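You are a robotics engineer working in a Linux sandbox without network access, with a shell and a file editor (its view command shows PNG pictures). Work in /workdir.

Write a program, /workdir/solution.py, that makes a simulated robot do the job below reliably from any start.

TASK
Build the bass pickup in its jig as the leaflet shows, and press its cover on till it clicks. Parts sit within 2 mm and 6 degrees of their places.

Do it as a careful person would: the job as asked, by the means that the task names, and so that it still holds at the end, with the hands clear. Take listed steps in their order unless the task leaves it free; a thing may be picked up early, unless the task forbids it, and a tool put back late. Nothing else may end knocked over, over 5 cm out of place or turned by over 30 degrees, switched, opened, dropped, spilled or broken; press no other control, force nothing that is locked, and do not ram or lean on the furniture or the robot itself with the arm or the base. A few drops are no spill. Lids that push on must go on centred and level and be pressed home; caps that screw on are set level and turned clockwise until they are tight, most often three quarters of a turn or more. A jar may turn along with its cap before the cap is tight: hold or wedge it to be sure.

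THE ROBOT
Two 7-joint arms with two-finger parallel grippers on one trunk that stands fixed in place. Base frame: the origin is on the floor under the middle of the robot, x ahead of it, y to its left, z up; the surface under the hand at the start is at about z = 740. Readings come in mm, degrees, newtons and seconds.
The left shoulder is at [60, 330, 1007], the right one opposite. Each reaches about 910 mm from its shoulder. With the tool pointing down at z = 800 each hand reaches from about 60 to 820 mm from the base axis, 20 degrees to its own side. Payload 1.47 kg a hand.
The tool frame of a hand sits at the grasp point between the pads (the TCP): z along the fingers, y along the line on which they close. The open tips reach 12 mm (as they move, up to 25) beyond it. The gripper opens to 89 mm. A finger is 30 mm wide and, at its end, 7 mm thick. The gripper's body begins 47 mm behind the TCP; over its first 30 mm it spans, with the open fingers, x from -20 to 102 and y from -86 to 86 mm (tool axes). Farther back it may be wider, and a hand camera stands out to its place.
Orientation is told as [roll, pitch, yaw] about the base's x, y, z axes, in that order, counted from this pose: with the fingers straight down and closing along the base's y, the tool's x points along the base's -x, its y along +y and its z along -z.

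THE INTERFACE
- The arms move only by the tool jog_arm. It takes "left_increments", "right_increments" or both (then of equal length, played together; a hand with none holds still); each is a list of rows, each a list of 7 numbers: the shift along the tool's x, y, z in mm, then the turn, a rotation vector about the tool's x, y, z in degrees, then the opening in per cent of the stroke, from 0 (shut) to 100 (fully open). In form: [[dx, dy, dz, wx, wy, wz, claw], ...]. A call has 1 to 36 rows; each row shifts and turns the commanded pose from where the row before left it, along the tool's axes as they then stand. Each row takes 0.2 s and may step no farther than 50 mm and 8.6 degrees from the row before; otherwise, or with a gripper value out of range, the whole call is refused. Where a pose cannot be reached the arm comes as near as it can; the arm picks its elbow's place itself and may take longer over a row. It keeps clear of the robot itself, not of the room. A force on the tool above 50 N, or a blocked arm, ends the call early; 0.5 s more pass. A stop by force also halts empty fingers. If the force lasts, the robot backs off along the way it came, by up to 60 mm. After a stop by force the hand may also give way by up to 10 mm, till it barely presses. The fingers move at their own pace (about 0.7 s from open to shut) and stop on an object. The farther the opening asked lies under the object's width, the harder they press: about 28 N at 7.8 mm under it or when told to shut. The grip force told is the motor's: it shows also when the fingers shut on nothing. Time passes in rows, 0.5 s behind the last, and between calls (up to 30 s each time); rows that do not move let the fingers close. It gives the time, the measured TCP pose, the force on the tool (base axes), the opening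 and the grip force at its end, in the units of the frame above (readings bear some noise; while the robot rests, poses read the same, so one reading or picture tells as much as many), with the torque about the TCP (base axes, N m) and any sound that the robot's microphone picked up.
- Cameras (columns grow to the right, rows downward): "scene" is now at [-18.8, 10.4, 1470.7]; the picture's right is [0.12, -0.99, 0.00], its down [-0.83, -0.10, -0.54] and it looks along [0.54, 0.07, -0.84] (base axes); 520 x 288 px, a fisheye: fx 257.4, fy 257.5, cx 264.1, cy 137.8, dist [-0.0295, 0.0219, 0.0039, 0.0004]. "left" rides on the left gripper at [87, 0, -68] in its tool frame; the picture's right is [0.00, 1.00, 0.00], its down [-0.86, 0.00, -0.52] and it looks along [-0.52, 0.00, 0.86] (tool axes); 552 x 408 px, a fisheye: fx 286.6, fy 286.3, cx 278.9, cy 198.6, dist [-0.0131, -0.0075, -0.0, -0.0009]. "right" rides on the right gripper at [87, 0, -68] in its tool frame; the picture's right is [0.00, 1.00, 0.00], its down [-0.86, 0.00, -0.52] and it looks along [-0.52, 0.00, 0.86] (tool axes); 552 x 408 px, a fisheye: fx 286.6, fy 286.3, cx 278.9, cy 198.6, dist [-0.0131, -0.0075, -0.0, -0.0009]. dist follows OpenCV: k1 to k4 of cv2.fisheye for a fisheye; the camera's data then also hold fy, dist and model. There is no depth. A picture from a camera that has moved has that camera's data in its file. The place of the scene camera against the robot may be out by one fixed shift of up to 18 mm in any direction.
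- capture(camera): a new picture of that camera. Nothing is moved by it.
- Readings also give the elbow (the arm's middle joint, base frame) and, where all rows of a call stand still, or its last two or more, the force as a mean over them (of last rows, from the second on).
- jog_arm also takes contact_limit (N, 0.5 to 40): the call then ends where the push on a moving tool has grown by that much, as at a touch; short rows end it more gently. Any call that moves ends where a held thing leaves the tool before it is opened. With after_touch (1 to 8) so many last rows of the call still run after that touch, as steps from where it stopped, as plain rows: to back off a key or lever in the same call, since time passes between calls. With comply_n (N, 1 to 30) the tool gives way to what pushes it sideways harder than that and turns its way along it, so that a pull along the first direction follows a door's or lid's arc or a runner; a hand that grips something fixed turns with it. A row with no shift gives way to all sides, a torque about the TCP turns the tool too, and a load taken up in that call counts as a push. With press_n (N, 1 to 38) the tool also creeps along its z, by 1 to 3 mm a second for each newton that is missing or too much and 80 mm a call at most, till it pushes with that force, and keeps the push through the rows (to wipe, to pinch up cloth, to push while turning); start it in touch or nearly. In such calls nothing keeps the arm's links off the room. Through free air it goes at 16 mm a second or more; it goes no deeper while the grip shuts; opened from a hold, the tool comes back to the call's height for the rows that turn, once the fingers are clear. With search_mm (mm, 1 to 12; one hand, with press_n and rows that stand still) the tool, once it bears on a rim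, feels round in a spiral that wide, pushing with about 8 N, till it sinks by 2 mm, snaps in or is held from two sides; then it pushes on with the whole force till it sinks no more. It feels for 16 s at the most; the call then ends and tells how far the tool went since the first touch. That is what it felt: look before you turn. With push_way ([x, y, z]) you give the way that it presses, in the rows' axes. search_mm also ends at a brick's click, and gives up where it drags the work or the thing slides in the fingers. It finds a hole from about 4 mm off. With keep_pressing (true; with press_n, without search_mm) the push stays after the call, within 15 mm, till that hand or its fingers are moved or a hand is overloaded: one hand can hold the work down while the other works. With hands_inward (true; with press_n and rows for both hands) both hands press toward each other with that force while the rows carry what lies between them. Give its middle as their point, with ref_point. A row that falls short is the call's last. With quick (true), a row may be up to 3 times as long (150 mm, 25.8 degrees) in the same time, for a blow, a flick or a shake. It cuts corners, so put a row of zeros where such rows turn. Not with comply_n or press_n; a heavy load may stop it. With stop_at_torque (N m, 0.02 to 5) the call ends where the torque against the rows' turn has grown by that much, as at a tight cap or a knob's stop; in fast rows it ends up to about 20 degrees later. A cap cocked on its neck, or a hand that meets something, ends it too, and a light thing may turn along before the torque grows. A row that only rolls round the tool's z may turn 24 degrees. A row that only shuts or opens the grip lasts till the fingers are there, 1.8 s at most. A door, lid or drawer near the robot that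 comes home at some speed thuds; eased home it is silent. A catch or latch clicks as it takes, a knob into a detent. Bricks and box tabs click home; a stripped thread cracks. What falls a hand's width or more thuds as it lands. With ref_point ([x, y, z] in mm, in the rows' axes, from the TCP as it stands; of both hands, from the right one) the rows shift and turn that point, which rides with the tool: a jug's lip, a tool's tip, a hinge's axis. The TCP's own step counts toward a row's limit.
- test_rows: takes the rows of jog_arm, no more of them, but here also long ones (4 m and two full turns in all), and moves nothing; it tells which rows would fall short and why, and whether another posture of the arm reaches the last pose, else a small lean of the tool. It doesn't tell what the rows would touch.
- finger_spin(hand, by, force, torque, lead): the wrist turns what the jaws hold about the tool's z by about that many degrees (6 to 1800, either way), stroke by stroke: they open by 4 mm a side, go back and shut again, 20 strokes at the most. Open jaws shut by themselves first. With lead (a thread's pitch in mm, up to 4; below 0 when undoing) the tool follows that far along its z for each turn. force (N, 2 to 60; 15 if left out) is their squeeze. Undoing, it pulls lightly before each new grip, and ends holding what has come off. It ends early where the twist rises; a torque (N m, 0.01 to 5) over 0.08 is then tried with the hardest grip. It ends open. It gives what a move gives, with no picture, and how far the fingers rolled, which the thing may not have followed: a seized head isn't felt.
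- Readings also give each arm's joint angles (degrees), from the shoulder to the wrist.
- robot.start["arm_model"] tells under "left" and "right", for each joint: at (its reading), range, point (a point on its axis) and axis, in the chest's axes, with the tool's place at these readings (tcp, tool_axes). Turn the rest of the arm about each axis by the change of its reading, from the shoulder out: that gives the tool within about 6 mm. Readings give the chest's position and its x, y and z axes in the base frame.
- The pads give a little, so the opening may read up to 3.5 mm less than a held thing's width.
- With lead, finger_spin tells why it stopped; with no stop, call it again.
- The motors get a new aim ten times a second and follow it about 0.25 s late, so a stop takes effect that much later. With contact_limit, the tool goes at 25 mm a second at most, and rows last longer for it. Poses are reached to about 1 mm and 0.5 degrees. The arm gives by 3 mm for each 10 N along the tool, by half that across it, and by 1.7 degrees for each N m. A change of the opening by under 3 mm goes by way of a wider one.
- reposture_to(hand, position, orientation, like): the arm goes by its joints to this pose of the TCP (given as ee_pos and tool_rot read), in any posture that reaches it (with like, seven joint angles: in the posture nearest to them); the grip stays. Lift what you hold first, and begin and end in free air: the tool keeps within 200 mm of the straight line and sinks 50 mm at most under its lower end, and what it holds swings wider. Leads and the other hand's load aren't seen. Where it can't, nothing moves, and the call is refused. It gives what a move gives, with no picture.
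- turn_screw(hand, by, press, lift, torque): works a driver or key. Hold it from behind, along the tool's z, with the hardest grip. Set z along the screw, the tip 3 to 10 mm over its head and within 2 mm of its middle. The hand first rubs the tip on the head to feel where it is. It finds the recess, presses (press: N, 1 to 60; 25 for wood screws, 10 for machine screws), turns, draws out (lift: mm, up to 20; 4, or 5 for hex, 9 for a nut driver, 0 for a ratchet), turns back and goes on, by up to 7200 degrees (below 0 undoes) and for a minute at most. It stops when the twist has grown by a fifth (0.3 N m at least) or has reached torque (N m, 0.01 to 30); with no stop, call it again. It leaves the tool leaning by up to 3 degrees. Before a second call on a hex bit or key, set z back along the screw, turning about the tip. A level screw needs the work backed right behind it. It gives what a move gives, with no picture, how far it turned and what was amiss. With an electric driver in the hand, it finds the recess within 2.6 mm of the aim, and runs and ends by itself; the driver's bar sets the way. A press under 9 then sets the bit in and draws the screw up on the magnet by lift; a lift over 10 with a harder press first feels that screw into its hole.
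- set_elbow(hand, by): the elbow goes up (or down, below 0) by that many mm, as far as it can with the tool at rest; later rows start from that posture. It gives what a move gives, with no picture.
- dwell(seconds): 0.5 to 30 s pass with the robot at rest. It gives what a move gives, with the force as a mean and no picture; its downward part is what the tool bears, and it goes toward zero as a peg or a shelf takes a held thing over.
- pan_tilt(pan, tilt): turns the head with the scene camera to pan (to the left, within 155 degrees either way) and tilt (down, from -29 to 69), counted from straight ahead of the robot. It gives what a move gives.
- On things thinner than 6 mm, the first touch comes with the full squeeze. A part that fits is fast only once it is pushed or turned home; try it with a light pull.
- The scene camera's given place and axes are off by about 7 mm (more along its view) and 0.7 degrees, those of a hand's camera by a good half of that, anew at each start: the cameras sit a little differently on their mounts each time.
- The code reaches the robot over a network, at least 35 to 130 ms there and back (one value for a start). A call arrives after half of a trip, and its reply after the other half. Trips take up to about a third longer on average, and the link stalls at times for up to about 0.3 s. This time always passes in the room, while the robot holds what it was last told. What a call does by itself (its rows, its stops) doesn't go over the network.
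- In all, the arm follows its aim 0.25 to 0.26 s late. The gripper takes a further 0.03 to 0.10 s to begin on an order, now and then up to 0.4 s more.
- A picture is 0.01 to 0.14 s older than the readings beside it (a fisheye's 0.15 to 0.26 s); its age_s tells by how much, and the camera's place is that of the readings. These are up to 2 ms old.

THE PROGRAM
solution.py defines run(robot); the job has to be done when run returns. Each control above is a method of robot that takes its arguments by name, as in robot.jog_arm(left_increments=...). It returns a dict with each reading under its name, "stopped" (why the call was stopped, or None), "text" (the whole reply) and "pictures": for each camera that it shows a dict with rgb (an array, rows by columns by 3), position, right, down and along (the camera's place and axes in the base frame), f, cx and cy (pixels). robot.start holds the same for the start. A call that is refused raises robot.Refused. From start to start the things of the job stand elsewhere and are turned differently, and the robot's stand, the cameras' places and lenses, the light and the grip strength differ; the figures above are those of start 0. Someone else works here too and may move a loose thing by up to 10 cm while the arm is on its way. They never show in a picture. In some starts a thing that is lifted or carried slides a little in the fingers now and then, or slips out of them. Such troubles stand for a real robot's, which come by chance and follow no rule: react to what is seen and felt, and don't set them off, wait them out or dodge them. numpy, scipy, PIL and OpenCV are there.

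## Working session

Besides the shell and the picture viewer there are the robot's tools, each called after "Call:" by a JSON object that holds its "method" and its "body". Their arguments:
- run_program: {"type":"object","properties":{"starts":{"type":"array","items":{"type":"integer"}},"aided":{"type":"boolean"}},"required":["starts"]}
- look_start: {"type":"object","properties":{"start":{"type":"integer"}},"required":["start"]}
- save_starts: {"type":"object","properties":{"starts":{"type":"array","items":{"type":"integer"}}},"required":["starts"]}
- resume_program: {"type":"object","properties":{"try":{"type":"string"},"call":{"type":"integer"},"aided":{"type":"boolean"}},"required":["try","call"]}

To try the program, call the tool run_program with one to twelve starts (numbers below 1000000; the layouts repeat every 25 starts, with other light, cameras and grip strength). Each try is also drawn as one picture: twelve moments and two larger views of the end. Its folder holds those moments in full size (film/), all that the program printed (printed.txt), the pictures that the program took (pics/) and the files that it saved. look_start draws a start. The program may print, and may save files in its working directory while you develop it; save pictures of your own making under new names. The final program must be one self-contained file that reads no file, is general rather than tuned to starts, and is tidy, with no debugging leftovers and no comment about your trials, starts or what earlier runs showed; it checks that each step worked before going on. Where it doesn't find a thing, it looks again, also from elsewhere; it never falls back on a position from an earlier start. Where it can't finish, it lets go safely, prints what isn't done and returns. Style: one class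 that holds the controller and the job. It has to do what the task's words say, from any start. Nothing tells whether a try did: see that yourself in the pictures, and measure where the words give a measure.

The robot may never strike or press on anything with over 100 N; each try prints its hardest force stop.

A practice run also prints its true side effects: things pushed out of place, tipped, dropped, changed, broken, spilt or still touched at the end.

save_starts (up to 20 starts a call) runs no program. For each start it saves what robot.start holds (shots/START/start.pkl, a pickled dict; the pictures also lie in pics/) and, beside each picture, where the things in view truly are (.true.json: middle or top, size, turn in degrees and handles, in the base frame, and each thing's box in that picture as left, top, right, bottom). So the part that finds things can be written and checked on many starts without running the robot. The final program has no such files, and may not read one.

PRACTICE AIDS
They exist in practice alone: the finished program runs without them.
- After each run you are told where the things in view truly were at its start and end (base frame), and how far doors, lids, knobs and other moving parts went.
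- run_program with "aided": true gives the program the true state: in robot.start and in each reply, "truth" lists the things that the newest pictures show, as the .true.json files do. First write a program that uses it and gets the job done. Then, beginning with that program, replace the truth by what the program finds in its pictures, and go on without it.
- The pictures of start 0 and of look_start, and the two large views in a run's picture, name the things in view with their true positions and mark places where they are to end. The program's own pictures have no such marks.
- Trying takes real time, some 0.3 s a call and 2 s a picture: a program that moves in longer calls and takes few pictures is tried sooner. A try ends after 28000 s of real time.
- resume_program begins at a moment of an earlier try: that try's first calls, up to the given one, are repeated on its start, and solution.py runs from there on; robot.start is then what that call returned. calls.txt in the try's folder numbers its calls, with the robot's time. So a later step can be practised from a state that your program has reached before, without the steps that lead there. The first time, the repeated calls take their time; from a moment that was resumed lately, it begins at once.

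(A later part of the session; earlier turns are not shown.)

```bash
cd /workdir; ls; wc -l src/*; cat mk.sh; cat src/a_head.py src/c_init.py src/c_motion.py
```

```text
ba1.py
ba2.py
base.py
base2.py
built
crop.py
data.py
e1.py
e2.py
e3.py
e4.py
e5.py
e6.py
e7.py
ed.py
ef.py
fd.py
final_v1.py
fp.py
geo.py
gs.py
head.tmp
hp.py
keep.pkl
lay.py
layouts.json
lg.py
lg.sh
m1.py
m2.py
m3.py
m4.py
mc.py
mk.sh
mont.py
pics
pr.sh
runs
se.py
sh.py
shots
sim.pkl
sim.py
sim1.txt
solution.py
src
src_v1
src_v2
src_v3
src_v4
src_v5
src_v6
st.py
start0
t.py
t10.py
t11.py
t12.py
t2.py
t3.py
t4.py
t5.py
t6.py
t7.py
t8.py
t9.py
v
vt.py
   111 src/a_head.py
   213 src/b_shapes.py
    24 src/c_init.py
   180 src/c_motion.py
   254 src/d_vision.py
    99 src/dev_bar.py
    75 src/dev_base.py
    33 src/dev_collect.py
    34 src/dev_drop.py
    13 src/dev_init.py
    26 src/dev_lean.py
    94 src/dev_run.py
    23 src/dev_top.py
   223 src/e_plan.py
   369 src/f_job.py
     4 src/final.py
  1775 total
#!/bin/bash
# ./mk.sh tail...   or  ./mk.sh drop "WHICH={0:1};STOP=1;ROWS=(4,28);SEED=0"
cd /workdir; cat src/a_head.py src/b_shapes.py src/c_init.py src/c_motion.py src/d_vision.py src/e_plan.py src/f_job.py > solution.py
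if [ "$1" = drop ]; then cat src/dev_run.py src/dev_drop.py >> solution.py; echo "$2" >> solution.py; else cat src/${1:-dev_run}.py >> solution.py; fi
python3 -c "import solution" && wc -l solution.py
"""Builds the bass pickup in its jig: baseplate, ferrite bar, two coils, eight poles, cover.

Lengths are in mm and angles in degrees. A pose is a 4 x 4 matrix. A part's own frame has its origin
in the middle of its underside, x along its length and z up; the jig's lies in the floor of its pocket.
"""
from contextlib import suppress
from heapq import heappop, heappush
from itertools import islice, product
from operator import itemgetter
from types import SimpleNamespace as Record

import cv2
import numpy as np
from numpy.linalg import inv, norm
from scipy.ndimage import gaussian_filter1d
from scipy.spatial.transform import Rotation

HANDS = ("left", "right")
SHOULDER = {"left": np.array([60., 330., 1007.]), "right": np.array([60., -330., 1007.])}
PARK = {"left": (380, 420, 1000), "right": (380, -420, 1000)}
PARK_JOINTS = (-16, -27, 0, 137, 0, 70, -16)
TABLE = 740.
TRAVEL_Z = 855.                       # the TCP crosses the table no lower than this
REACH = 640.                          # from the shoulder to the wrist
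STROKE = 88.5
STANDING = (4, 4, .4, .1, .1, 3)      # how well a standing thing's rough pose is known
GRIPPER_BODY = list(product((-20, 102), (-86, 86), [-47]))
BENCH = 500.                          # the work lies no farther than this to either side of the jig
WORK_AREA = np.array([(-180, -285), (120, 285)])      # round the jig: parts are moved about within it
# Views from all round a place: the camera's spot (x away from the shoulder), the tool's turn and its lean.
ROUND_VIEWS = [((25, 75, 135), 65, 0), ((-45, 10, 165), 80, 30), ((25, -75, 135), -65, 0), ((70, 0, 135), 0, 0)]
JIG_VIEWS = [((30, 0, 210), 0, 5), ROUND_VIEWS[0], ((-40, 0, 170), 0, 35), *ROUND_VIEWS[2:]]
PATIENCE = 12                         # tries at one part
SCATTER = np.diag([.5] * 3 + [np.radians(.2)] * 3) ** 2       # of the tool about its commanded pose
first = itemgetter(0)
Setback = RuntimeError                # a step did not work out: the hands are freed and it is begun anew


def frame(xyz=(0, 0, 0), yaw=0., pitch=0., roll=0.):
    pose = np.eye(4)
    if yaw or pitch or roll:
        pose[:3, :3] = Rotation.from_euler("xyz", [roll, pitch, yaw], degrees=True).as_matrix()
    pose[:3, 3] = xyz
    return pose


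def tool(xyz, yaw, lean=0., roll=0.):
    """Tool pose as the readings tell it; a positive lean tips the fingers toward the camera's side."""
    return frame(xyz, yaw, lean, roll) @ np.diag([-1., 1., -1., 1.])


def twist(v):
    """The pose of a shift and a rotation vector (radians)."""
    pose = np.eye(4)
    pose[:3, :3] = Rotation.from_rotvec(v[3:]).as_matrix()
    pose[:3, 3] = v[:3]
    return pose


def untwist(pose):
    return np.r_[pose[:3, 3], Rotation.from_matrix(pose[:3, :3]).as_rotvec()]


def shifted(pose, by):
    return frame(by) @ pose


def raised(pose, dz):
    return shifted(pose, (0, 0, dz))


def lifted(pose, dz):
    """A tool pose, raised by dz along the planes of its pads."""
    up = np.cross(np.cross(pose[:3, 1], (0, 0, 1)), pose[:3, 1])
    return shifted(pose, up * dz / up[2])


def apply(pose, points):
    return np.asarray(points) @ pose[:3, :3].T + pose[:3, 3]


def heading(v):
    return np.degrees(np.arctan2(v[1], v[0]))


def wrap(angle, period=360.):
    return (angle + period / 2) % period - period / 2


def level(pose):
    return frame(pose[:3, 3], heading(pose[:3, 0]))


def apart(a, b):
    """Level distance between two poses."""
    return norm(a[:2, 3] - b[:2, 3])


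def tilt(pose):
    return np.degrees(np.arccos(np.clip(abs(pose[2, 2]), 0, 1)))


def passes(eye, points, box):
    """Which rays to some points (in the eye's frame) pass a box, given by two corners."""
    a, b = ((corner - eye[:3, 3]) / (points @ eye[:3, :3].T + 1e-9) for corner in np.array(box))
    return np.minimum(a, b).max(-1) > np.minimum(np.maximum(a, b).min(-1), .99)


def fingertip(opening):
    """How far the fingertips reach beyond the TCP at an opening."""
    return np.sqrt(55 ** 2 - (opening / 2 - 9) ** 2) - 29.9
class PickupBuilder:
    def __init__(self, robot):
        self.robot = robot
        self.readings = dict(robot.start)
        self.heard = ""
        self.aim, self.doubt, self.mount = {}, {}, {}
        self.claw = {hand: 100. for hand in HANDS}
        self.parked = {hand: False for hand in HANDS}
        self.jig = {}                 # as each arm reckons it
        self.things = []              # all that stands on the table
        self.todo = list(STEPS)
        self.built = []               # the seated parts, in the jig's frame
        self.load = None              # the part in the fingers: its kind, the hand, its pose in the tool's frame
        self.lost = np.eye(4)         # where a part was last reached for or held
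        self.tries = 0                # at the present part
        self.chance = np.random.default_rng(0)
        self.surveyed = []            # the views of the last survey
        for hand in HANDS:
            self.forget_aim(hand, 1)
            picture = robot.start["pictures"][hand]
            camera, axes = frame(picture["position"]), np.c_[picture["right"], picture["down"], picture["along"]]
            camera[:3, :3] = Rotation.from_matrix(axes).as_matrix()
            self.mount[hand] = inv(self.pose(hand)) @ camera

    # ------------------------------------------------------------------ motion

    def call(self, control, **arguments):
        reply = getattr(self.robot, control)(**arguments)
        self.readings.update(reply)
        self.heard += str(reply.get("heard", ""))
        return reply

    def pose(self, hand):
        roll, pitch, yaw = self.readings[hand + "_tool_rot"]
        return tool(self.readings[hand + "_ee_pos"], yaw, pitch, roll)

    def opening(self, hand):
        return self.readings[hand + "_opening"]

    def forget_aim(self, hand, doubt):
        self.aim[hand], self.doubt[hand] = self.pose(hand), SCATTER * doubt

    def correct_aim(self, hand):
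        """Kalman update of the commanded pose, about which the arm's joints stick and slip."""
        aim, pose, doubt = self.aim[hand], self.pose(hand), self.doubt[hand]
        miss = np.r_[pose[:3, 3] - aim[:3, 3], untwist(pose @ inv(aim))[3:]]
        if norm(miss[:3]) > 4:
            return self.forget_aim(hand, 2)
        gain = doubt @ inv(doubt + SCATTER)
        change = gain @ miss
        self.aim[hand] = twist(np.r_[0, 0, 0, change[3:]]) @ aim
        self.aim[hand][:3, 3] = aim[:3, 3] + change[:3]
        self.doubt[hand] = doubt - gain @ doubt

    def move(self, hand, *path, opening=None, step=40., rest=1, **options):
        """Takes the tool straight through the poses of path. Returns why it stopped short, or None."""
        if opening is not None:
            self.claw[hand] = float(np.clip(100 * opening / STROKE, 0, 100))
        rows, aims = [], [self.aim[hand]]
        for goal in path:
            origin = aims[-1]
            way = untwist(inv(origin) @ goal)
            count = int(max(1, np.ceil(norm(way[:3]) / step), np.ceil(np.degrees(norm(way[3:])) / 7)))
            for i in range(1, count + 1):
                row = untwist(inv(aims[-1]) @ origin @ twist(way * i / count))
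                row = np.round(np.r_[row[:3], np.degrees(row[3:])], 1)
                rows.append(row.tolist() + [self.claw[hand]])
                aims.append(aims[-1] @ twist(np.r_[row[:3], np.radians(row[3:])]))
        rows += [[0.] * 6 + [self.claw[hand]]] * rest
        for i in range(0, len(rows), 36):
            reply = self.call("jog_arm", **{hand + "_increments": rows[i:i + 36]}, **options)
            stop = reply["stopped"] or next((key for key in reply if "out of reach" in key), None)
            if stop:
                break
        lever = np.eye(6)
        lever[:3, 3:] = np.cross(aims[-1][:3, 3] - aims[0][:3, 3], np.eye(3))
        self.doubt[hand] = lever @ self.doubt[hand] @ lever.T + SCATTER / 500
        self.aim[hand] = aims[-1]
        if stop or "press_n" in options:
            self.forget_aim(hand, 1 if stop else 30)
        elif norm(reply[hand + "_wrist_force"]) < 3:
            self.correct_aim(hand)
        if self.load and self.load.hand == hand:
            self.lost = self.pose(hand)
            if self.opening(hand) < 3:
                kind, self.load = self.load.kind, None
                self.set_fingers(hand, 12)        # lest the part is carried off by a thin edge
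                raise Setback(f"the {kind} slipped out of the fingers")
        return stop

    def go(self, hand, *path, **options):
        """A move through free air: any stop is a setback."""
        stop = self.move(hand, *path, **options)
        if stop:
            raise Setback(stop)

    def feel(self, hand, goal, limit=3., step=1.):
        """Goes gently toward goal and tells whether something was touched on the way."""
        stop = self.move(hand, goal, step=step, rest=0, contact_limit=limit)
        if stop and "as much as was asked" not in stop:
            raise Setback(stop)
        return bool(stop)

    def set_fingers(self, hand, opening):
        self.move(hand, opening=opening, rest=3)

    def rise(self, hand, height=TRAVEL_Z):
        """Straight up, slowly at first."""
        for dz, step in ((8, 2), (np.inf, 25)):
            dz = min(dz, height - self.aim[hand][2, 3])
            if dz > 1:
                if self.move(hand, raised(self.aim[hand], dz), step=step, rest=0):
                    self.go(hand, raised(self.aim[hand], min(dz, max(0, height - self.aim[hand][2, 3]))), step=step)

    def wrist_turn(self, hand, pose):
        """The tool's yaw, counted from the one that puts the camera straight away from the shoulder."""
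        return wrap(heading(pose[:3, 1]) + 90 - heading(pose[:3, 3] - SHOULDER[hand]))

    def stretch(self, hand, pose):
        """How far the wrist is from the shoulder at a tool pose."""
        flange = pose[:3, 3] - 247 * pose[:3, 2]
        inward = SHOULDER[hand] - flange
        inward = inward - pose[:3, 2] * (inward @ pose[:3, 2])
        return norm(flange + 76 * inward / norm(inward) - SHOULDER[hand])

    def in_reach(self, hand, pose):
        return abs(self.wrist_turn(hand, pose)) < (130 if tilt(pose) < 55 else 45) and all(
            200 < self.stretch(hand, raised(pose, dz)) < REACH + dz / 14 for dz in (0, max(0, TRAVEL_Z - pose[2, 3])))

    def drawn_in(self, hand, pose):
        """A tool pose, drawn toward the shoulder till it is in reach and clear of the leaflet."""
        leaflet = [points_of([item]) for item in self.things if item.kind == "leaflet"]
        inward = apply(frame(yaw=heading(SHOULDER[hand] - pose[:3, 3])), (4, 0, 0))
        while self.stretch(hand, pose) > REACH or (leaflet and self.clearance(pose, 0, leaflet[0]) < 1.5):
            pose = shifted(pose, inward)
        return pose

    def aloft(self, hand, pose):
        """A tool pose, raised to where the fingers or their load may cross the table."""
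        height = TRAVEL_Z
        if self.load and self.load.hand == hand:
            underside = apply(pose @ self.load.pose, SHAPES[self.load.kind].corners)[:, 2].min()
            near_jig = np.clip((190 - apart(pose, self.jig[hand])) / 40, 0, 1)
            height = pose[2, 3] - underside + self.table(hand) + 36 + 20 * near_jig * bool(self.built)
        return raised(pose, max(0, height - pose[2, 3]))

    def travel(self, hand, goal, opening=None):
        """Over the table to goal, with the other arm parked and the wrist turning the way that it can."""
        self.park(HANDS[hand == "left"])
        self.parked[hand] = False
        if apart(self.aim[hand], goal) > 12 or norm(untwist(inv(self.aim[hand]) @ goal)[3:]) > .2:
            self.rise(hand, self.aloft(hand, self.aim[hand])[2, 3])
            ends = self.aim[hand], goal
            yaws = [self.wrist_turn(hand, end) + heading(end[:3, 3] - SHOULDER[hand]) + 180 for end in ends]
            leans = [untwist(inv(tool((0, 0, 0), yaw)) @ end)[3:] for yaw, end in zip(yaws, ends)]
            count = int(max(norm(ends[1][:3, 3] - ends[0][:3, 3]) / 33, abs(yaws[1] - yaws[0]) / 6.3,
                            np.degrees(norm(leans[1] - leans[0])) / 5)) + 1
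            path = [tool((1 - t) * ends[0][:3, 3] + t * ends[1][:3, 3], (1 - t) * yaws[0] + t * yaws[1])
                    @ twist(np.r_[0, 0, 0, (1 - t) * leans[0] + t * leans[1]])
                    for t in np.arange(1, count + 1) / count]
            path = [self.drawn_in(hand, self.aloft(hand, pose)) for pose in path]
            self.go(hand, *path, opening=opening, rest=2)
            if np.allclose(path[-1], goal, atol=.01):
                return
        self.go(hand, goal, opening=opening, step=20, rest=2)

    def repose(self, hand, pose, joints):
        """Takes the arm by its joints to a tool pose, in the posture nearest to the given one."""
        angles = Rotation.from_matrix(pose[:3, :3] * (-1, 1, -1)).as_euler("xyz", degrees=True)
        self.call("reposture_to", hand=hand, position=pose[:3, 3].tolist(), orientation=angles.tolist(),
                  like=list(joints))
        self.forget_aim(hand, 1)

    def pose_at(self, hand, joints):
        """The tool pose at some joint angles."""
        arm = self.robot.start["arm_model"][hand]
        pose = frame(arm["tcp"])
        pose[:3, :3] = np.transpose(arm["tool_axes"])
        for angle, point, axis in zip(np.radians(joints - arm["at"])[::-1], arm["point"][::-1], arm["axis"][::-1]):
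            pose = frame(point) @ twist(np.r_[0, 0, 0, angle * np.array(axis)]) @ inv(frame(point)) @ pose
        return shifted(pose, self.readings["chest position"])

    def untangle(self, hand):
        """Lifts an arm that has wound itself up, and unwinds its joints bit by bit."""
        now = np.array(self.readings[hand + "_joint angles"])
        high, ready = now.copy(), np.array(PARK_JOINTS)
        high[[1, 3]] = ready[[1, 3]] = 0, 100
        for a, b in ((now, high), (high, ready)):
            for joints in np.linspace(a, b, int(abs(b - a).max() / 25) + 2)[1:]:
                self.repose(hand, self.pose_at(hand, joints), joints.tolist())

    def park(self, hand):
        """Puts the arm aside, elbow up and wrist in the middle of its range."""
        if self.parked[hand]:
            return
        with suppress(Setback):       # a joint at its end may hinder the rise, but not a change of posture
            self.rise(hand, TRAVEL_Z + 20)
        try:
            self.repose(hand, tool(PARK[hand], 180), PARK_JOINTS)
        except self.robot.Refused:
            self.untangle(hand)
            self.repose(hand, tool(PARK[hand], 180), PARK_JOINTS)
        self.parked[hand] = True
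```

```bash
cd /workdir; cat src/e_plan.py src/f_job.py
```

```text
    # ------------------------------------------------------------------ knowing the table

    def table(self, hand):
        return self.jig[hand][2, 3] - JIG_FLOOR

    def viewpoint(self, hand, spot, turn=0., lean=12.):
        """The tool pose that puts the camera at spot, leaning outward as far as the reach demands."""
        bearing = heading(np.subtract(spot, SHOULDER[hand]))
        for outward in range(0, 41, 5):
            pose = frame(yaw=bearing, pitch=-outward) @ tool((0, 0, 0), 180 + turn, lean)
            pose = shifted(pose, spot - (pose @ self.mount[hand])[:3, 3])
            pose = raised(pose, max(0, TABLE + 80 - pose[2, 3]))
            if self.in_reach(hand, pose):
                return pose

    def look_from(self, hand, spots):
        views = []
        for spot in spots:
            pose = self.viewpoint(hand, *spot)
            if pose is not None:
                self.travel(hand, self.drawn_in(hand, pose), STROKE)
                views.append(self.look(hand))
        return views

    def look_round(self, place, hand=None):
        """Close views of a place from all round."""
        hand = hand or min(HANDS, key=lambda hand: norm(place[:3, 3] - SHOULDER[hand]))
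        radial = frame((*place[:2, 3], TABLE + JIG_FLOOR + 10), heading(place[:3, 3] - SHOULDER[hand]))
        return self.look_from(hand, [(apply(radial, spot), turn, lean) for spot, turn, lean in ROUND_VIEWS])

    def find_jig(self):
        """Finds the jig, and calibrates both hand cameras on it."""
        for hand, x, y in (("left", 660, 40), ("right", 660, -120), ("left", 660, 220), ("left", 520, 40)):
            views = self.look_from(hand, [((x, y, TABLE + 280),)])
            found = self.find(views, "jig", 1, [], TABLE + JIG_FLOOR)
            if found:
                break
        else:
            raise Setback("the jig is not to be seen")
        rough, jigs = found[0].pose, {}
        for hand in (hand, HANDS[hand == "left"]):
            radial = frame(rough[:3, 3], heading(rough[:3, 3] - SHOULDER[hand]))
            views = self.look_from(hand, [(apply(radial, spot), turn, lean) for spot, turn, lean in JIG_VIEWS])
            rough, match = self.fit(views, SHAPES["jig"].edges, rough, (10, 10, 5, .05, .05, 3),
                                    (24, 16, 12, 8, 5, 3, 2, 1.5, 1.5), calibrate=True)
            if match < .6:
                raise Setback("the jig does not show clearly")
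            jigs[hand] = rough
        self.jig = jigs

    def survey(self):
        """Looks over the table and notes all that stands on it; once more from elsewhere if a part is missing."""
        wanted, views = sorted(kind for kind, _ in self.todo), []
        rounds = {"left": ((-110, 90), (-110, 280), (70, 280), (70, 90)),
                  "right": ((-110, -70), (-110, -260), (70, -260), (70, -70))}
        for dx, dy in ((0, 0), (-60, 75)):
            for hand in sorted(HANDS, key=self.parked.get):
                spots = [self.jig[hand][:3, 3] + (x + dx, y + dy * np.sign(y), 240) for x, y in rounds[hand]]
                views += self.look_from(hand, [(spot, 0, lean) for spot, lean in zip(spots, (12, 12, 25, 25))])
            self.things, self.surveyed = self.identify(views, wanted), views
            if wanted == sorted(item.kind for item in self.things if item.kind in PARTS):
                break
        kind = self.todo[0][0]
        if self.tries > 1:            # a part that has given trouble may not stand as it seems to
            self.things = [item for item in self.things if item.kind != kind or apart(item.pose, self.lost) > 6]
        if sum(item.kind == kind for item in self.things) < wanted.count(kind):
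            self.things += self.find_stray(kind)

    def find_stray(self, kind):
        """Seeks from close by a part that does not stand on the table: where it was lost, then wherever it may be."""
        def matches(views, count):
            found = [entry for form in PARTS if kind in form for entry in self.search(views, form, others, count)]
            return sorted(found, key=lambda entry: -entry[0])

        def places():
            if self.lost[2, 3] > 0:
                yield self.lost
            yield from (item.pose for _, item in matches(self.surveyed, 2))

        others, visited, best = self.standing(), [], (.45 if kind == "pole" or self.tries > 3 else .55, None)
        aside = self.chance.uniform(-20, 20, 3) * (self.tries > 2)
        for place in places():
            if len(visited) < 5 and all(apart(place, other) > 30 for other in visited):
                visited.append(place)
                best = max([best] + matches(self.look_round(shifted(place, aside)), 4), key=first)
                if best[0] > .72:
                    break
        return [self.settled(best[1], others)] if best[1] else []

    def settled(self, item, others):
        """A part that seems to lie level, set exactly on what bears it."""
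        points, bottom, table = points_of(others), item.pose[2, 3], self.table("left")
        support = points[(beside(item, points) < 0) & (points[:, 2] < bottom + 3), 2].max(initial=table)
        doubt = 3 if support == table or item.kind == "fallen pole" else 1.8 * (item.kind != "baseplate")
        if abs(bottom - support) < doubt and tilt(item.pose) < 4:
            item.pose = raised(level(item.pose), support - bottom)
        return item

    def identify(self, views, wanted):
        table, things = self.table("left"), [thing("jig", self.jig["left"])]
        for kind in ("holder", "cover", "baseplate", "rest", "coil", "pole", "bar"):
            count = wanted.count(kind) if kind in PARTS else 1
            for rest in [item for item in things if item.kind == "rest" and kind == "bar" and count]:
                bars = self.find(views, kind, 1, [], table + 14, rest)
                things, count = things + bars, count - len(bars)
            if count:
                things += self.find(views, kind, count, things, table)
        return things + self.find(views, "leaflet", 1, [], table)

    def still_there(self, view, item):
        """Corrects a thing's pose from a new view, if it is still about where it was."""
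        for edges in LOOKS[item.kind]:
            pose, match = self.fit([view], edges, item.pose, STANDING)
            if match > (.45 if item.astray else .65):
                item.pose = raised(pose, (item.pose[2, 3] - pose[2, 3]) / 2)
                return True
        return self.has_colour(view, item) if "pole" in item.kind else item.astray and self.looks_like(view, item)

    # ------------------------------------------------------------------ planning

    def standing(self):
        """All the things, and the seated parts too."""
        return self.things + [thing(item.kind, self.jig["left"] @ item.pose) for item in self.built]

    def obstacles(self, item, things=None):
        """The points of the other things that the gripper could meet at a thing."""
        points = points_of([other for other in things or self.standing() if other is not item])
        high = points[:, 2] > item.pose[2, 3] + 40
        return points[norm(points[:, :2] - item.pose[:2, 3], axis=1) < np.where(high, 230, 125)]

    def lowest(self, pose, opening):
        """The height of the fingers' lowest corner."""
        corners = list(product((-13, 13), (-opening / 2 - 5, opening / 2 + 5), [fingertip(opening)]))
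        return apply(pose, corners)[:, 2].min()

    def clearance(self, pose, opening, obstacles):
        """The least gap between the gripper (pads, their ribs, body) and the obstacles."""
        x, y, z = apply(inv(pose), obstacles).T
        gap, tip = opening / 2, fingertip(max(opening - 6, 0))
        boxes = (0, 15, gap + 7, tip), (0, 8.5, gap + 14, tip - 6.5), (31, 81, max(gap + 46, 62), -42)
        return min(np.max([abs(x - middle) - length, abs(y) - width, z - end], 0).min(initial=99)
                   for middle, length, width, end in boxes)

    def stance(self, hand, poses, opening, obstacles):
        """Of some tool poses, the cost and the pose of the easiest and safest; the cost is inf if none will do."""
        best = np.inf, None
        for cost, pose in sorted((((self.wrist_turn(hand, pose) / 90) ** 2, pose) for pose in poses), key=first):
            if cost + 1.5 < best[0] and self.in_reach(hand, pose) and self.table(hand) < min(
                    self.lowest(pose, opening) + 1.5, apply(pose, GRIPPER_BODY)[:, 2].min() - 8):
                gap = self.clearance(pose, opening, obstacles)
                if gap > .9:
                    best = min(best, (cost + 12 / min(gap, 8), pose), key=first)
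        return best

    def grips(self, kind):
        """The ways to hold a part, best first: their cost, and the part's pose in the tool's frame.

        After setbacks, chance has a say, so that a grip that fails is not tried over and over.
        """
        part, grips = PARTS[kind], [(-50, RIGHTING)] * (kind == "fallen pole")
        for tips, lean, shift, yaw in product(part.tips, part.leans, part.shifts, part.across):
            length, width = SHAPES[kind].size[:2][::-1 if yaw else 1]
            cost = tips - part.tips[0] + lean / 6 + 3 * (shift / max(part.shifts)) ** 2 + abs(shift) / 10
            along, edge = 0, shift + lean / 16
            if lean and length > 60:  # only the lower corners of the pads hold it
                along, edge, cost = 7 - shift, 13, cost + 6 + lean / 6
            if abs(shift) < length / 2 + 11.5:
                pose = frame(yaw=yaw) @ tool((along, 0, tips), 0, lean) @ frame((edge, 0, -fingertip(width)))
                grips.append((cost + 6 * (width > 60) + 3 * max(self.tries - 2, 0) * self.chance.random(), inv(pose)))
        return sorted(grips, key=first)

    def stance_at(self, hand, item, held, obstacles, margin=6.):
        """The cost and the tool pose of taking a part, or of putting it down."""
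        poses = [item.pose @ turn @ inv(held) for turn in PARTS[item.kind].turns]
        return self.stance(hand, poses, grip_width(item.kind, held) + margin, obstacles)

    def seating(self, hand, kind, seat, held, spare=1.):
        """The cost of seating a held part, with some height to spare under the fingers, and the part's pose then."""
        part, width, jig = PARTS[kind], SHAPES[kind].size[1], self.jig[hand]
        sunk = raised(seat, part.caught - seat[2, 3])
        if grip_width(kind, held) > width or self.lowest(sunk @ inv(held), width) < max(part.floor, 2.5) + spare:
            return np.inf, None
        poses = [jig @ raised(sunk, 3) @ turn @ inv(held) for turn in part.turns if tilt(held) < 36]
        cost, pose = self.stance(hand, poses, width + 6, self.obstacles(thing(kind, jig @ sunk), [
            item for item in self.things if not item.astray]))
        return cost, None if pose is None else raised(pose @ held, seat[2, 3] - part.caught - 3)

    def plan(self, item, seat, most=np.inf):
        """The best way to take a part, or None. It is direct if the same grip serves to seat it, or to stand it up.

        The fingers meet a part squarely, or else they level it or turn it as they shut.
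        """
        best, obstacles, upright = None, self.obstacles(item), level(unrolled(item))
        targets = [(0, item.pose), (6, upright)] if tilt(item.pose) > 6 else [(0, item.pose)]
        if item.kind == "fallen pole":
            targets += [(abs(skew) / 2, item.pose @ frame(yaw=skew)) for skew in (-8, 8, -17, 17)]
        for (cost, held), hand, (awry, target) in product(self.grips(item.kind), HANDS, targets):
            if most < cost + awry + 3 or (awry and held is RIGHTING):
                continue
            span = 2 * abs(apply(held @ inv(target) @ item.pose, SHAPES[item.kind].corners)[:, 1]).max()
            margin = 6 + max(span - grip_width(item.kind, held), 0)
            taking, pose = self.stance_at(hand, thing(item.kind, target), held, obstacles, margin)
            if pose is not None:
                held = inv(pose) @ unrolled(item) if target is upright else held
                seating = 0 if "fallen" in item.kind else self.seating(hand, item.kind, seat, held)[0]
                total = cost + awry + taking + min(seating, 50) + self.parked[hand]
                if total < most:
                    best = Record(item=item, hand=hand, held=held, pose=pose, margin=margin, cost=total,
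                                  direct=held is RIGHTING if "fallen" in item.kind else seating < np.inf)
                    most = total
        return best

    def room(self, item, others):
        """The gap between a level thing and the nearest of some others' points."""
        heights = others[:, 2] - item.pose[2, 3]
        return beside(item, others[(heights > 2.5) & (heights < 40)]).min(initial=99)

    def bare(self, item):
        """Whether the last survey showed nothing but table where a thing would stand."""
        views = self.showing(self.surveyed, item.pose)
        points = apply(item.pose, SHAPES[item.kind].corners[::2] + np.sign(SHAPES[item.kind].corners[::2]) * 8)
        return bool(views) and (self.warmth(views[0], np.vstack([points, item.pose[:3, 3]])) < .45).all()

    # ------------------------------------------------------------------ handling

    def come_over(self, hand, item, pose, opening):
        """Brings the tool over a pose at a thing, looking on the way whether that is still there."""
        def corrected(pose):
            before = item.pose
            if not self.still_there(self.look(hand), item):
                raise Setback(f"the {item.kind} is no longer where it was")
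            return level(item.pose) @ inv(level(before)) @ pose

        top = max(self.table(hand) + 32, corners_of(item)[:, 2].max() + 7)
        self.lost = item.pose
        self.travel(hand, lifted(pose, TRAVEL_Z - pose[2, 3]), STROKE)
        pose = corrected(pose)
        self.set_fingers(hand, opening)
        self.travel(hand, lifted(pose, top - self.lowest(pose, opening)))
        return corrected(pose)

    def take(self, plan):
        """Grips a part and lifts it."""
        item, hand, width = plan.item, plan.hand, grip_width(plan.item.kind, plan.held)
        grasp = self.come_over(hand, item, plan.pose, width + plan.margin)
        if self.clearance(grasp, width + plan.margin, self.obstacles(item)) < 0:
            raise Setback(f"there is no room for the fingers at the {item.kind}")
        self.go(hand, lifted(grasp, self.aim[hand][2, 3] - grasp[2, 3] - 4), step=3)
        touched = self.feel(hand, grasp, step=1.5)
        short = self.pose(hand)[2, 3] - grasp[2, 3]
        if touched or short > .8 and self.feel(hand, raised(grasp, -.7 * short)):
            if self.pose(hand)[2, 3] > grasp[2, 3] + (2.5 if item.astray else 1.2):
                raise Setback(f"the fingers met something beside the {item.kind}")
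            self.move(hand, raised(self.aim[hand], .5), rest=0)
        self.set_fingers(hand, 0)
        if not width - 4.5 < self.opening(hand) < width + 1.5:
< truncated lines 257-312 >
...d, thing(item.kind, item.pose @ rest), load.pose, self.obstacles(item))[1]
                plan = pose is not None and self.plan(item, seat, most)
                if plan and (plan.direct or load.kind in ON_EDGE):
                    return item, pose
        return thing(load.kind, load.origin, True), load.origin @ inv(load.pose)

    def put_down(self, seat):
        """Sets the held part on the table. One that stood on its edge is set down aslant, so that it sinks flat."""
        load, hand = self.load, self.load.hand
        aslant = load.kind in ON_EDGE and grip_width(load.kind, load.pose) < 60
        item, pose = self.free_spot(seat, ASLANT if aslant else np.eye(4))
        self.travel(hand, lifted(pose, 14))
        if self.feel(hand, lifted(pose, -5), 2):
            self.move(hand, raised(self.aim[hand], .3), rest=0)
        self.let_go()
        if "fallen" in load.kind:
            self.survey()
        else:
            self.things.append(item)

    def finger_on(self, item, goals):
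        """The hand and the tool pose that slide a part, under the shut fingers, through some level poses, or None."""
        model, options = SHAPES[item.kind], []
        ways = [(pose - item.pose)[:3, 3] * (1, 1, 0) for pose in (item.pose, *goals)]
        others = [other for other in self.standing() if other is not item]
        obstacles = np.vstack([apply(item.pose, model.solid[model.solid[:, 2] > model.face + 5])] + [
            self.obstacles(thing(item.kind, shifted(item.pose, way)), others) - way for way in ways])
        asides = [aside for aside in (0, -5, 5, -8.5, 8.5) if abs(aside) < model.size[1] / 2 + 3.5]
        for lean, along, aside, hand in product((0, 10, 20, 28, 40, 50), (0, -.2, .2), asides, HANDS):
            cost = lean / 5 + abs(aside) ** 2 / 25 + 20 * abs(along)
            if all(cost + 1.5 < option[0] for option in options):
                spot, tip = (along * model.size[0], aside, 2), frame((13 * (lean > 0), 0, -fingertip(0)))
                poses = [level(face_of(item)) @ tool(spot, turn, lean) @ tip for turn in range(0, 360, 15)]
                poses = [pose for pose in poses if all(self.in_reach(hand, shifted(pose, way)) for way in ways[::-2])]
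                stance, pose = self.stance(hand, poses, 0, obstacles)
                options.append((cost + stance, hand, pose))
        _, hand, pose = min(options, key=first)
        return None if pose is None else (hand, pose)

    def slide(self, item, goals):
        """Slides a part through some level poses, or as far along them as a hand can. Returns that hand."""
        while not (finger := self.finger_on(item, goals)):
            goals = goals[:len(goals) // 2]
            if not goals:
                raise Setback(f"the {item.kind} is out of the fingers' reach")
        hand, pose = finger
        pose = self.come_over(hand, item, pose, 0)
        self.go(hand, raised(pose, 3 + tilt(item.pose) / 3), step=3)
        self.feel(hand, raised(pose, -9), 2)
        touch = inv(level(item.pose)) @ self.aim[hand]
        self.move(hand, rest=3, press_n=5)
        touch[2, 3] = self.aim[hand][2, 3] - item.pose[2, 3]
        self.move(hand, *[raised(goal, item.pose[2, 3] - goal[2, 3]) @ touch for goal in goals], step=2, press_n=5)
        self.rise(hand)
        return hand

    def way_out(self, item, seat):
        """The poses through which a part that cannot be gripped is best slid to where it can."""
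        flat = raised(level(item.pose), max(corners_of(item)[:, 2].min(), self.table("left")) - item.pose[2, 3])
        others, start = points_of([other for other in self.standing() if other is not item]), item.pose
        least = min(self.room(thing(item.kind, flat), others), 4) - .5
        low, high = WORK_AREA + (self.jig["left"] - flat)[:2, 3]
        stride, limit = (5, 16) if "pole" in item.kind else (10, 70)
        queue, seen, best = [(0, np.inf, [(0, 0)])], set(), (np.inf, [])
        while queue and queue[0][0] < limit:
            effort, before, path = heappop(queue)
            spot, item.pose = path[-1], shifted(flat, (*path[-1], 0))
            if spot in seen or not ((low.clip(max=0) <= spot) & (spot <= high.clip(min=0))).all():
                continue
            seen.add(spot)
            gap = self.room(item, others)
            if gap > least:
                plan = self.plan(item, seat, best[0] - effort)
                cost = plan.cost if plan else np.inf
                if effort + max(cost, before) < best[0]:          # the finger goes a step farther than the part must
                    best, limit = (effort + max(cost, before), path), min(limit, effort + 8)
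                for x, y in product((-1, 0, 1), repeat=2):
                    toil = np.hypot(x, y) * (.7 + 5 / np.clip(gap, 2, 20) + self.chance.random() * (self.tries > 3))
                    heappush(queue, (effort + toil, cost, path + [(spot[0] + stride * x, spot[1] + stride * y)]))
        item.pose = start
        return [shifted(flat, (*spot, 0)) for spot in best[1][1:]]

    def drag(self, item, seat):
        goals = self.way_out(item, seat)
        if not goals:
            raise Setback(f"the {item.kind} cannot be slid to where it can be gripped")
        self.slide(item, goals[:10])
        self.survey()

    # ------------------------------------------------------------------ assembling

    def seat_of(self, kind, place):
        """A part's seat in the jig's frame, going by where the parts under it lie."""
        if kind == "pole":
            coil = level(min(self.built[2:4], key=lambda coil: abs(coil.pose[1, 3] - place[1])).pose)
            return frame((*apply(coil, (place[0], 0, 0))[:2], place[2]))
        if self.built:
            plate = level(self.built[0].pose)
            return raised(plate, -plate[2, 3]) @ frame(place)
        return frame(place)

    def off_seat(self, item, seat):
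        """How far a part's corners are beside their places, and over them; its pose is in the jig's frame."""
        corners = np.zeros((1, 3)) if item.kind == "pole" else SHAPES[item.kind].corners[::2]
        off = min((apply(inv(seat) @ item.pose @ frame(yaw=turn), corners) - corners for turn in (0, 180)), key=norm)
        return abs(off[:, :2]).max(), off[:, 2].max()

    def over_wood(self, hand, pose):
        """Shifts a tool pose so that the foot of the held pole shows against the jig's bare margin."""
        jig = self.jig[hand]
        eye, foot = (apply(inv(jig) @ pose, point) for point in (self.mount[hand][:3, 3], self.load.pose[:3, 3]))
        behind = foot + (foot - eye) * (3 - foot[2]) / (foot - eye)[2]
        spot = (63 * np.sign(apply(inv(jig), SHOULDER[hand])[0]), -8, 3)
        return self.drawn_in(hand, shifted(pose, jig[:3, :3] @ (spot - behind)))

    def insert(self, seat):
        """Lowers the held part into its seat, feeling round for the way in, and lets it go."""
        load, hand, kind = self.load, self.load.hand, self.load.kind
        part, jig, width = PARTS[kind], self.jig[hand], SHAPES[kind].size[1]
        goal = self.seating(hand, kind, seat, load.pose, -.8)[1]
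        if goal is not None:
            hover = raised(goal, part.entry + 10 - seat[2, 3]) @ inv(load.pose)
            self.travel(hand, self.over_wood(hand, raised(hover, 2)) if kind == "pole" else hover)
            self.see_load()
        if self.seating(hand, kind, seat, load.pose, -.8)[1] is None:
            raise Setback(f"the {kind} cannot be seated as it is held")
        pose = goal @ inv(load.pose)
        self.go(hand, raised(pose, part.entry + 10 - seat[2, 3]), step=15)
        end = max(-1, jig[2, 3] + part.floor - self.lowest(pose, width))
        height, reached = part.entry + 3 - seat[2, 3], {}
        for spot in FEELING + [None]:
            enough, spot = (part.sunk, spot) if spot else (part.caught, min(reached, key=reached.get))
            aside = shifted(pose, jig[:3, :3] @ (*spot, 0))
            self.go(hand, raised(aside, height), step=2)
            touched = self.feel(hand, raised(aside, end))
            reached[spot] = (self.pose(hand) @ load.pose)[2, 3] - jig[2, 3]
            if touched:
                self.move(hand, raised(self.aim[hand], .5 if reached[spot] < enough else 3), step=1.5, rest=0)
            if reached[spot] < enough or not touched:
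                return self.let_go()
            height = max(reached.values()) + 3 - seat[2, 3]
        raise Setback(f"the {kind} does not go into its seat")

    def push_home(self, item, seat):
        """Slides a part that has fallen on its seat, or beside it, the rest of the way."""
        goal = self.jig["left"] @ seat
        turn = wrap(heading(item.pose[:3, 0]) - heading(goal[:3, 0]) + 90) < 0
        goal = frame(goal[:3, 3], heading(item.pose[:3, 0])) if item.kind == "pole" else goal @ frame(yaw=180 * turn)
        hand = self.slide(item, [goal @ wiggle for wiggle in WIGGLE])
        self.things = [other for other in self.things if other is not item]
        return hand

    def inspect(self, hand, kind, seat):
        """Looks, if need be from several sides, whether a part is seated; returns its pose in the jig's frame."""
        jig = self.jig[hand]
        spread = {"pole": (.3, .3, 3, .1, .1, .1), "bar": (2, 2, .1, .1, .1, 2)}.get(kind, (2,) * 6)
        self.rise(hand, jig[2, 3] + 65)
        self.set_fingers(hand, STROKE)
        for again in (False, True):
            views = self.look_round(jig @ seat, hand) if again else [self.look(hand)]
            pose, match = self.fit(views, SEATED[kind], jig @ seat, spread)
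            item = thing(kind, inv(jig) @ pose)
            aside, over = self.off_seat(item, seat)
            shows = kind != "bar" or self.looks_like(views[0], thing(kind, pose))
            if shows and match > .45 and aside < 2.5 and over < (2.2 if kind == "pole" else 1.7):
                return item
        raise Setback(f"the {kind} does not sit in its seat")

    def press_cover(self):
        """Presses on the cover to both sides of the poles, with rising force, till it clicks."""
        top, options = level(face_of(self.built[-1])), []
        for (hand, jig), lean in product(self.jig.items(), (0, 10, 20, 30)):
            tip = frame((13 * (lean > 0), 0, -fingertip(36)))
            poses = [jig @ top @ tool((0, 0, 0), turn, lean) @ tip for turn in (0, 180)]
            cost, pose = self.stance(hand, poses, 36, self.obstacles(thing("cover", jig), self.things))
            options.append((cost + lean + self.parked[hand], hand, pose))
        _, hand, pose = min(options, key=first)
        self.travel(hand, raised(pose, 6), 36)
        self.feel(hand, raised(pose, -3))
        for force in (6, 12, 20, 30):
            self.move(hand, rest=6, press_n=force, push_way=(-pose[2, :3]).tolist())
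            if self.clicked():
                break
        self.rise(hand)
        if not self.clicked():
            raise Setback("the cover does not click")

    def clicked(self):
        return "snap" in self.heard or "click" in self.heard

    # ------------------------------------------------------------------ the job

    def choose(self, items, seat):
        """The plan for the part that is the easiest to take, or None."""
        best = None
        for plan in filter(None, (self.plan(item, seat) for item in sorted(items, key=lambda item: item.pose[0, 3]))):
            best = plan if not best or plan.cost < best.cost else best
            if best.cost < 9:
                break
        return best

    def step(self):
        """Brings the next part into its seat, or at least to a better place on the table."""
        kind = self.todo[0][0]
        items = [item for item in self.things if kind in item.kind]
        items = [item for item in items if item.astray] or items
        if not items:
            raise Setback(f"the {kind} is not to be seen")
        steps, aside, over = [step for step in self.todo if step[0] == kind], np.inf, np.inf
        if items[0].astray and items[0].kind == kind:
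            fallen = thing(kind, inv(self.jig["left"]) @ items[0].pose)
            steps.sort(key=lambda step: self.off_seat(fallen, self.seat_of(*step)))
            aside, over = self.off_seat(fallen, self.seat_of(*steps[0]))
        seat = self.seat_of(*steps[0])
        plan = self.choose(items, seat)
        if (aside < 2.5 and over < 2.2) or (aside < 25 and not plan and kind not in ("coil", "pole")):
            hand = self.push_home(items[0], seat)
        elif not plan:
            return self.drag(items[0], seat)
        else:
            self.take(plan)
            if plan.held is RIGHTING:
                self.load.kind, self.load.pose = "pole", self.load.pose @ UPRIGHT
                self.park(plan.hand)
                self.put_down(seat)
                self.park(plan.hand)
                return self.survey()
            if not plan.direct:
                return self.put_down(seat)
            hand, self.heard = plan.hand, ""
            self.insert(seat)
            if kind == "bar":         # the fingers do not fit into its channel, so it may have caught on an end
                hand = self.push_home(thing(kind, self.jig["left"] @ seat, astray=True), seat)
        if kind == "bar":             # pushing it shifts the baseplate in its pocket
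            self.built[0] = self.inspect(hand, "baseplate", np.eye(4))
        self.built.append(self.inspect(hand, kind, self.seat_of(*steps[0])))
        self.todo.remove(steps[0])
        self.tries = 0

    def free_hands(self):
        """Takes both arms aside, and puts down what is still held."""
        if self.load:
            hand = self.load.hand
            self.set_fingers(hand, 0)
            self.park(hand)
            if self.load:
                self.put_down(self.seat_of(*self.todo[0]))
        for hand in HANDS:
            self.park(hand)

    def build(self):
        """Works through the leaflet, looking over the table anew after each setback. Tells whether all is done."""
        known = False
        while self.tries < PATIENCE:
            self.tries += 1
            try:
                if not known:
                    self.free_hands()
                if not self.jig:
                    self.find_jig()
                if not self.todo:
                    self.press_cover()
                    return True
                if not known:
                    self.survey()
                    known = True
                self.step()
            except Exception as trouble:
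                print("Setback:", trouble)
                known = False
        return False

    def run(self):
        done = self.build()
        for _ in range(3):
            with suppress(Exception):
                self.free_hands()
        if done:
            print("The pickup is built and its cover has clicked.")
        else:
            print("Not done:", *[f"seating the {kind}," for kind, _ in self.todo], "pressing the cover home.")
```

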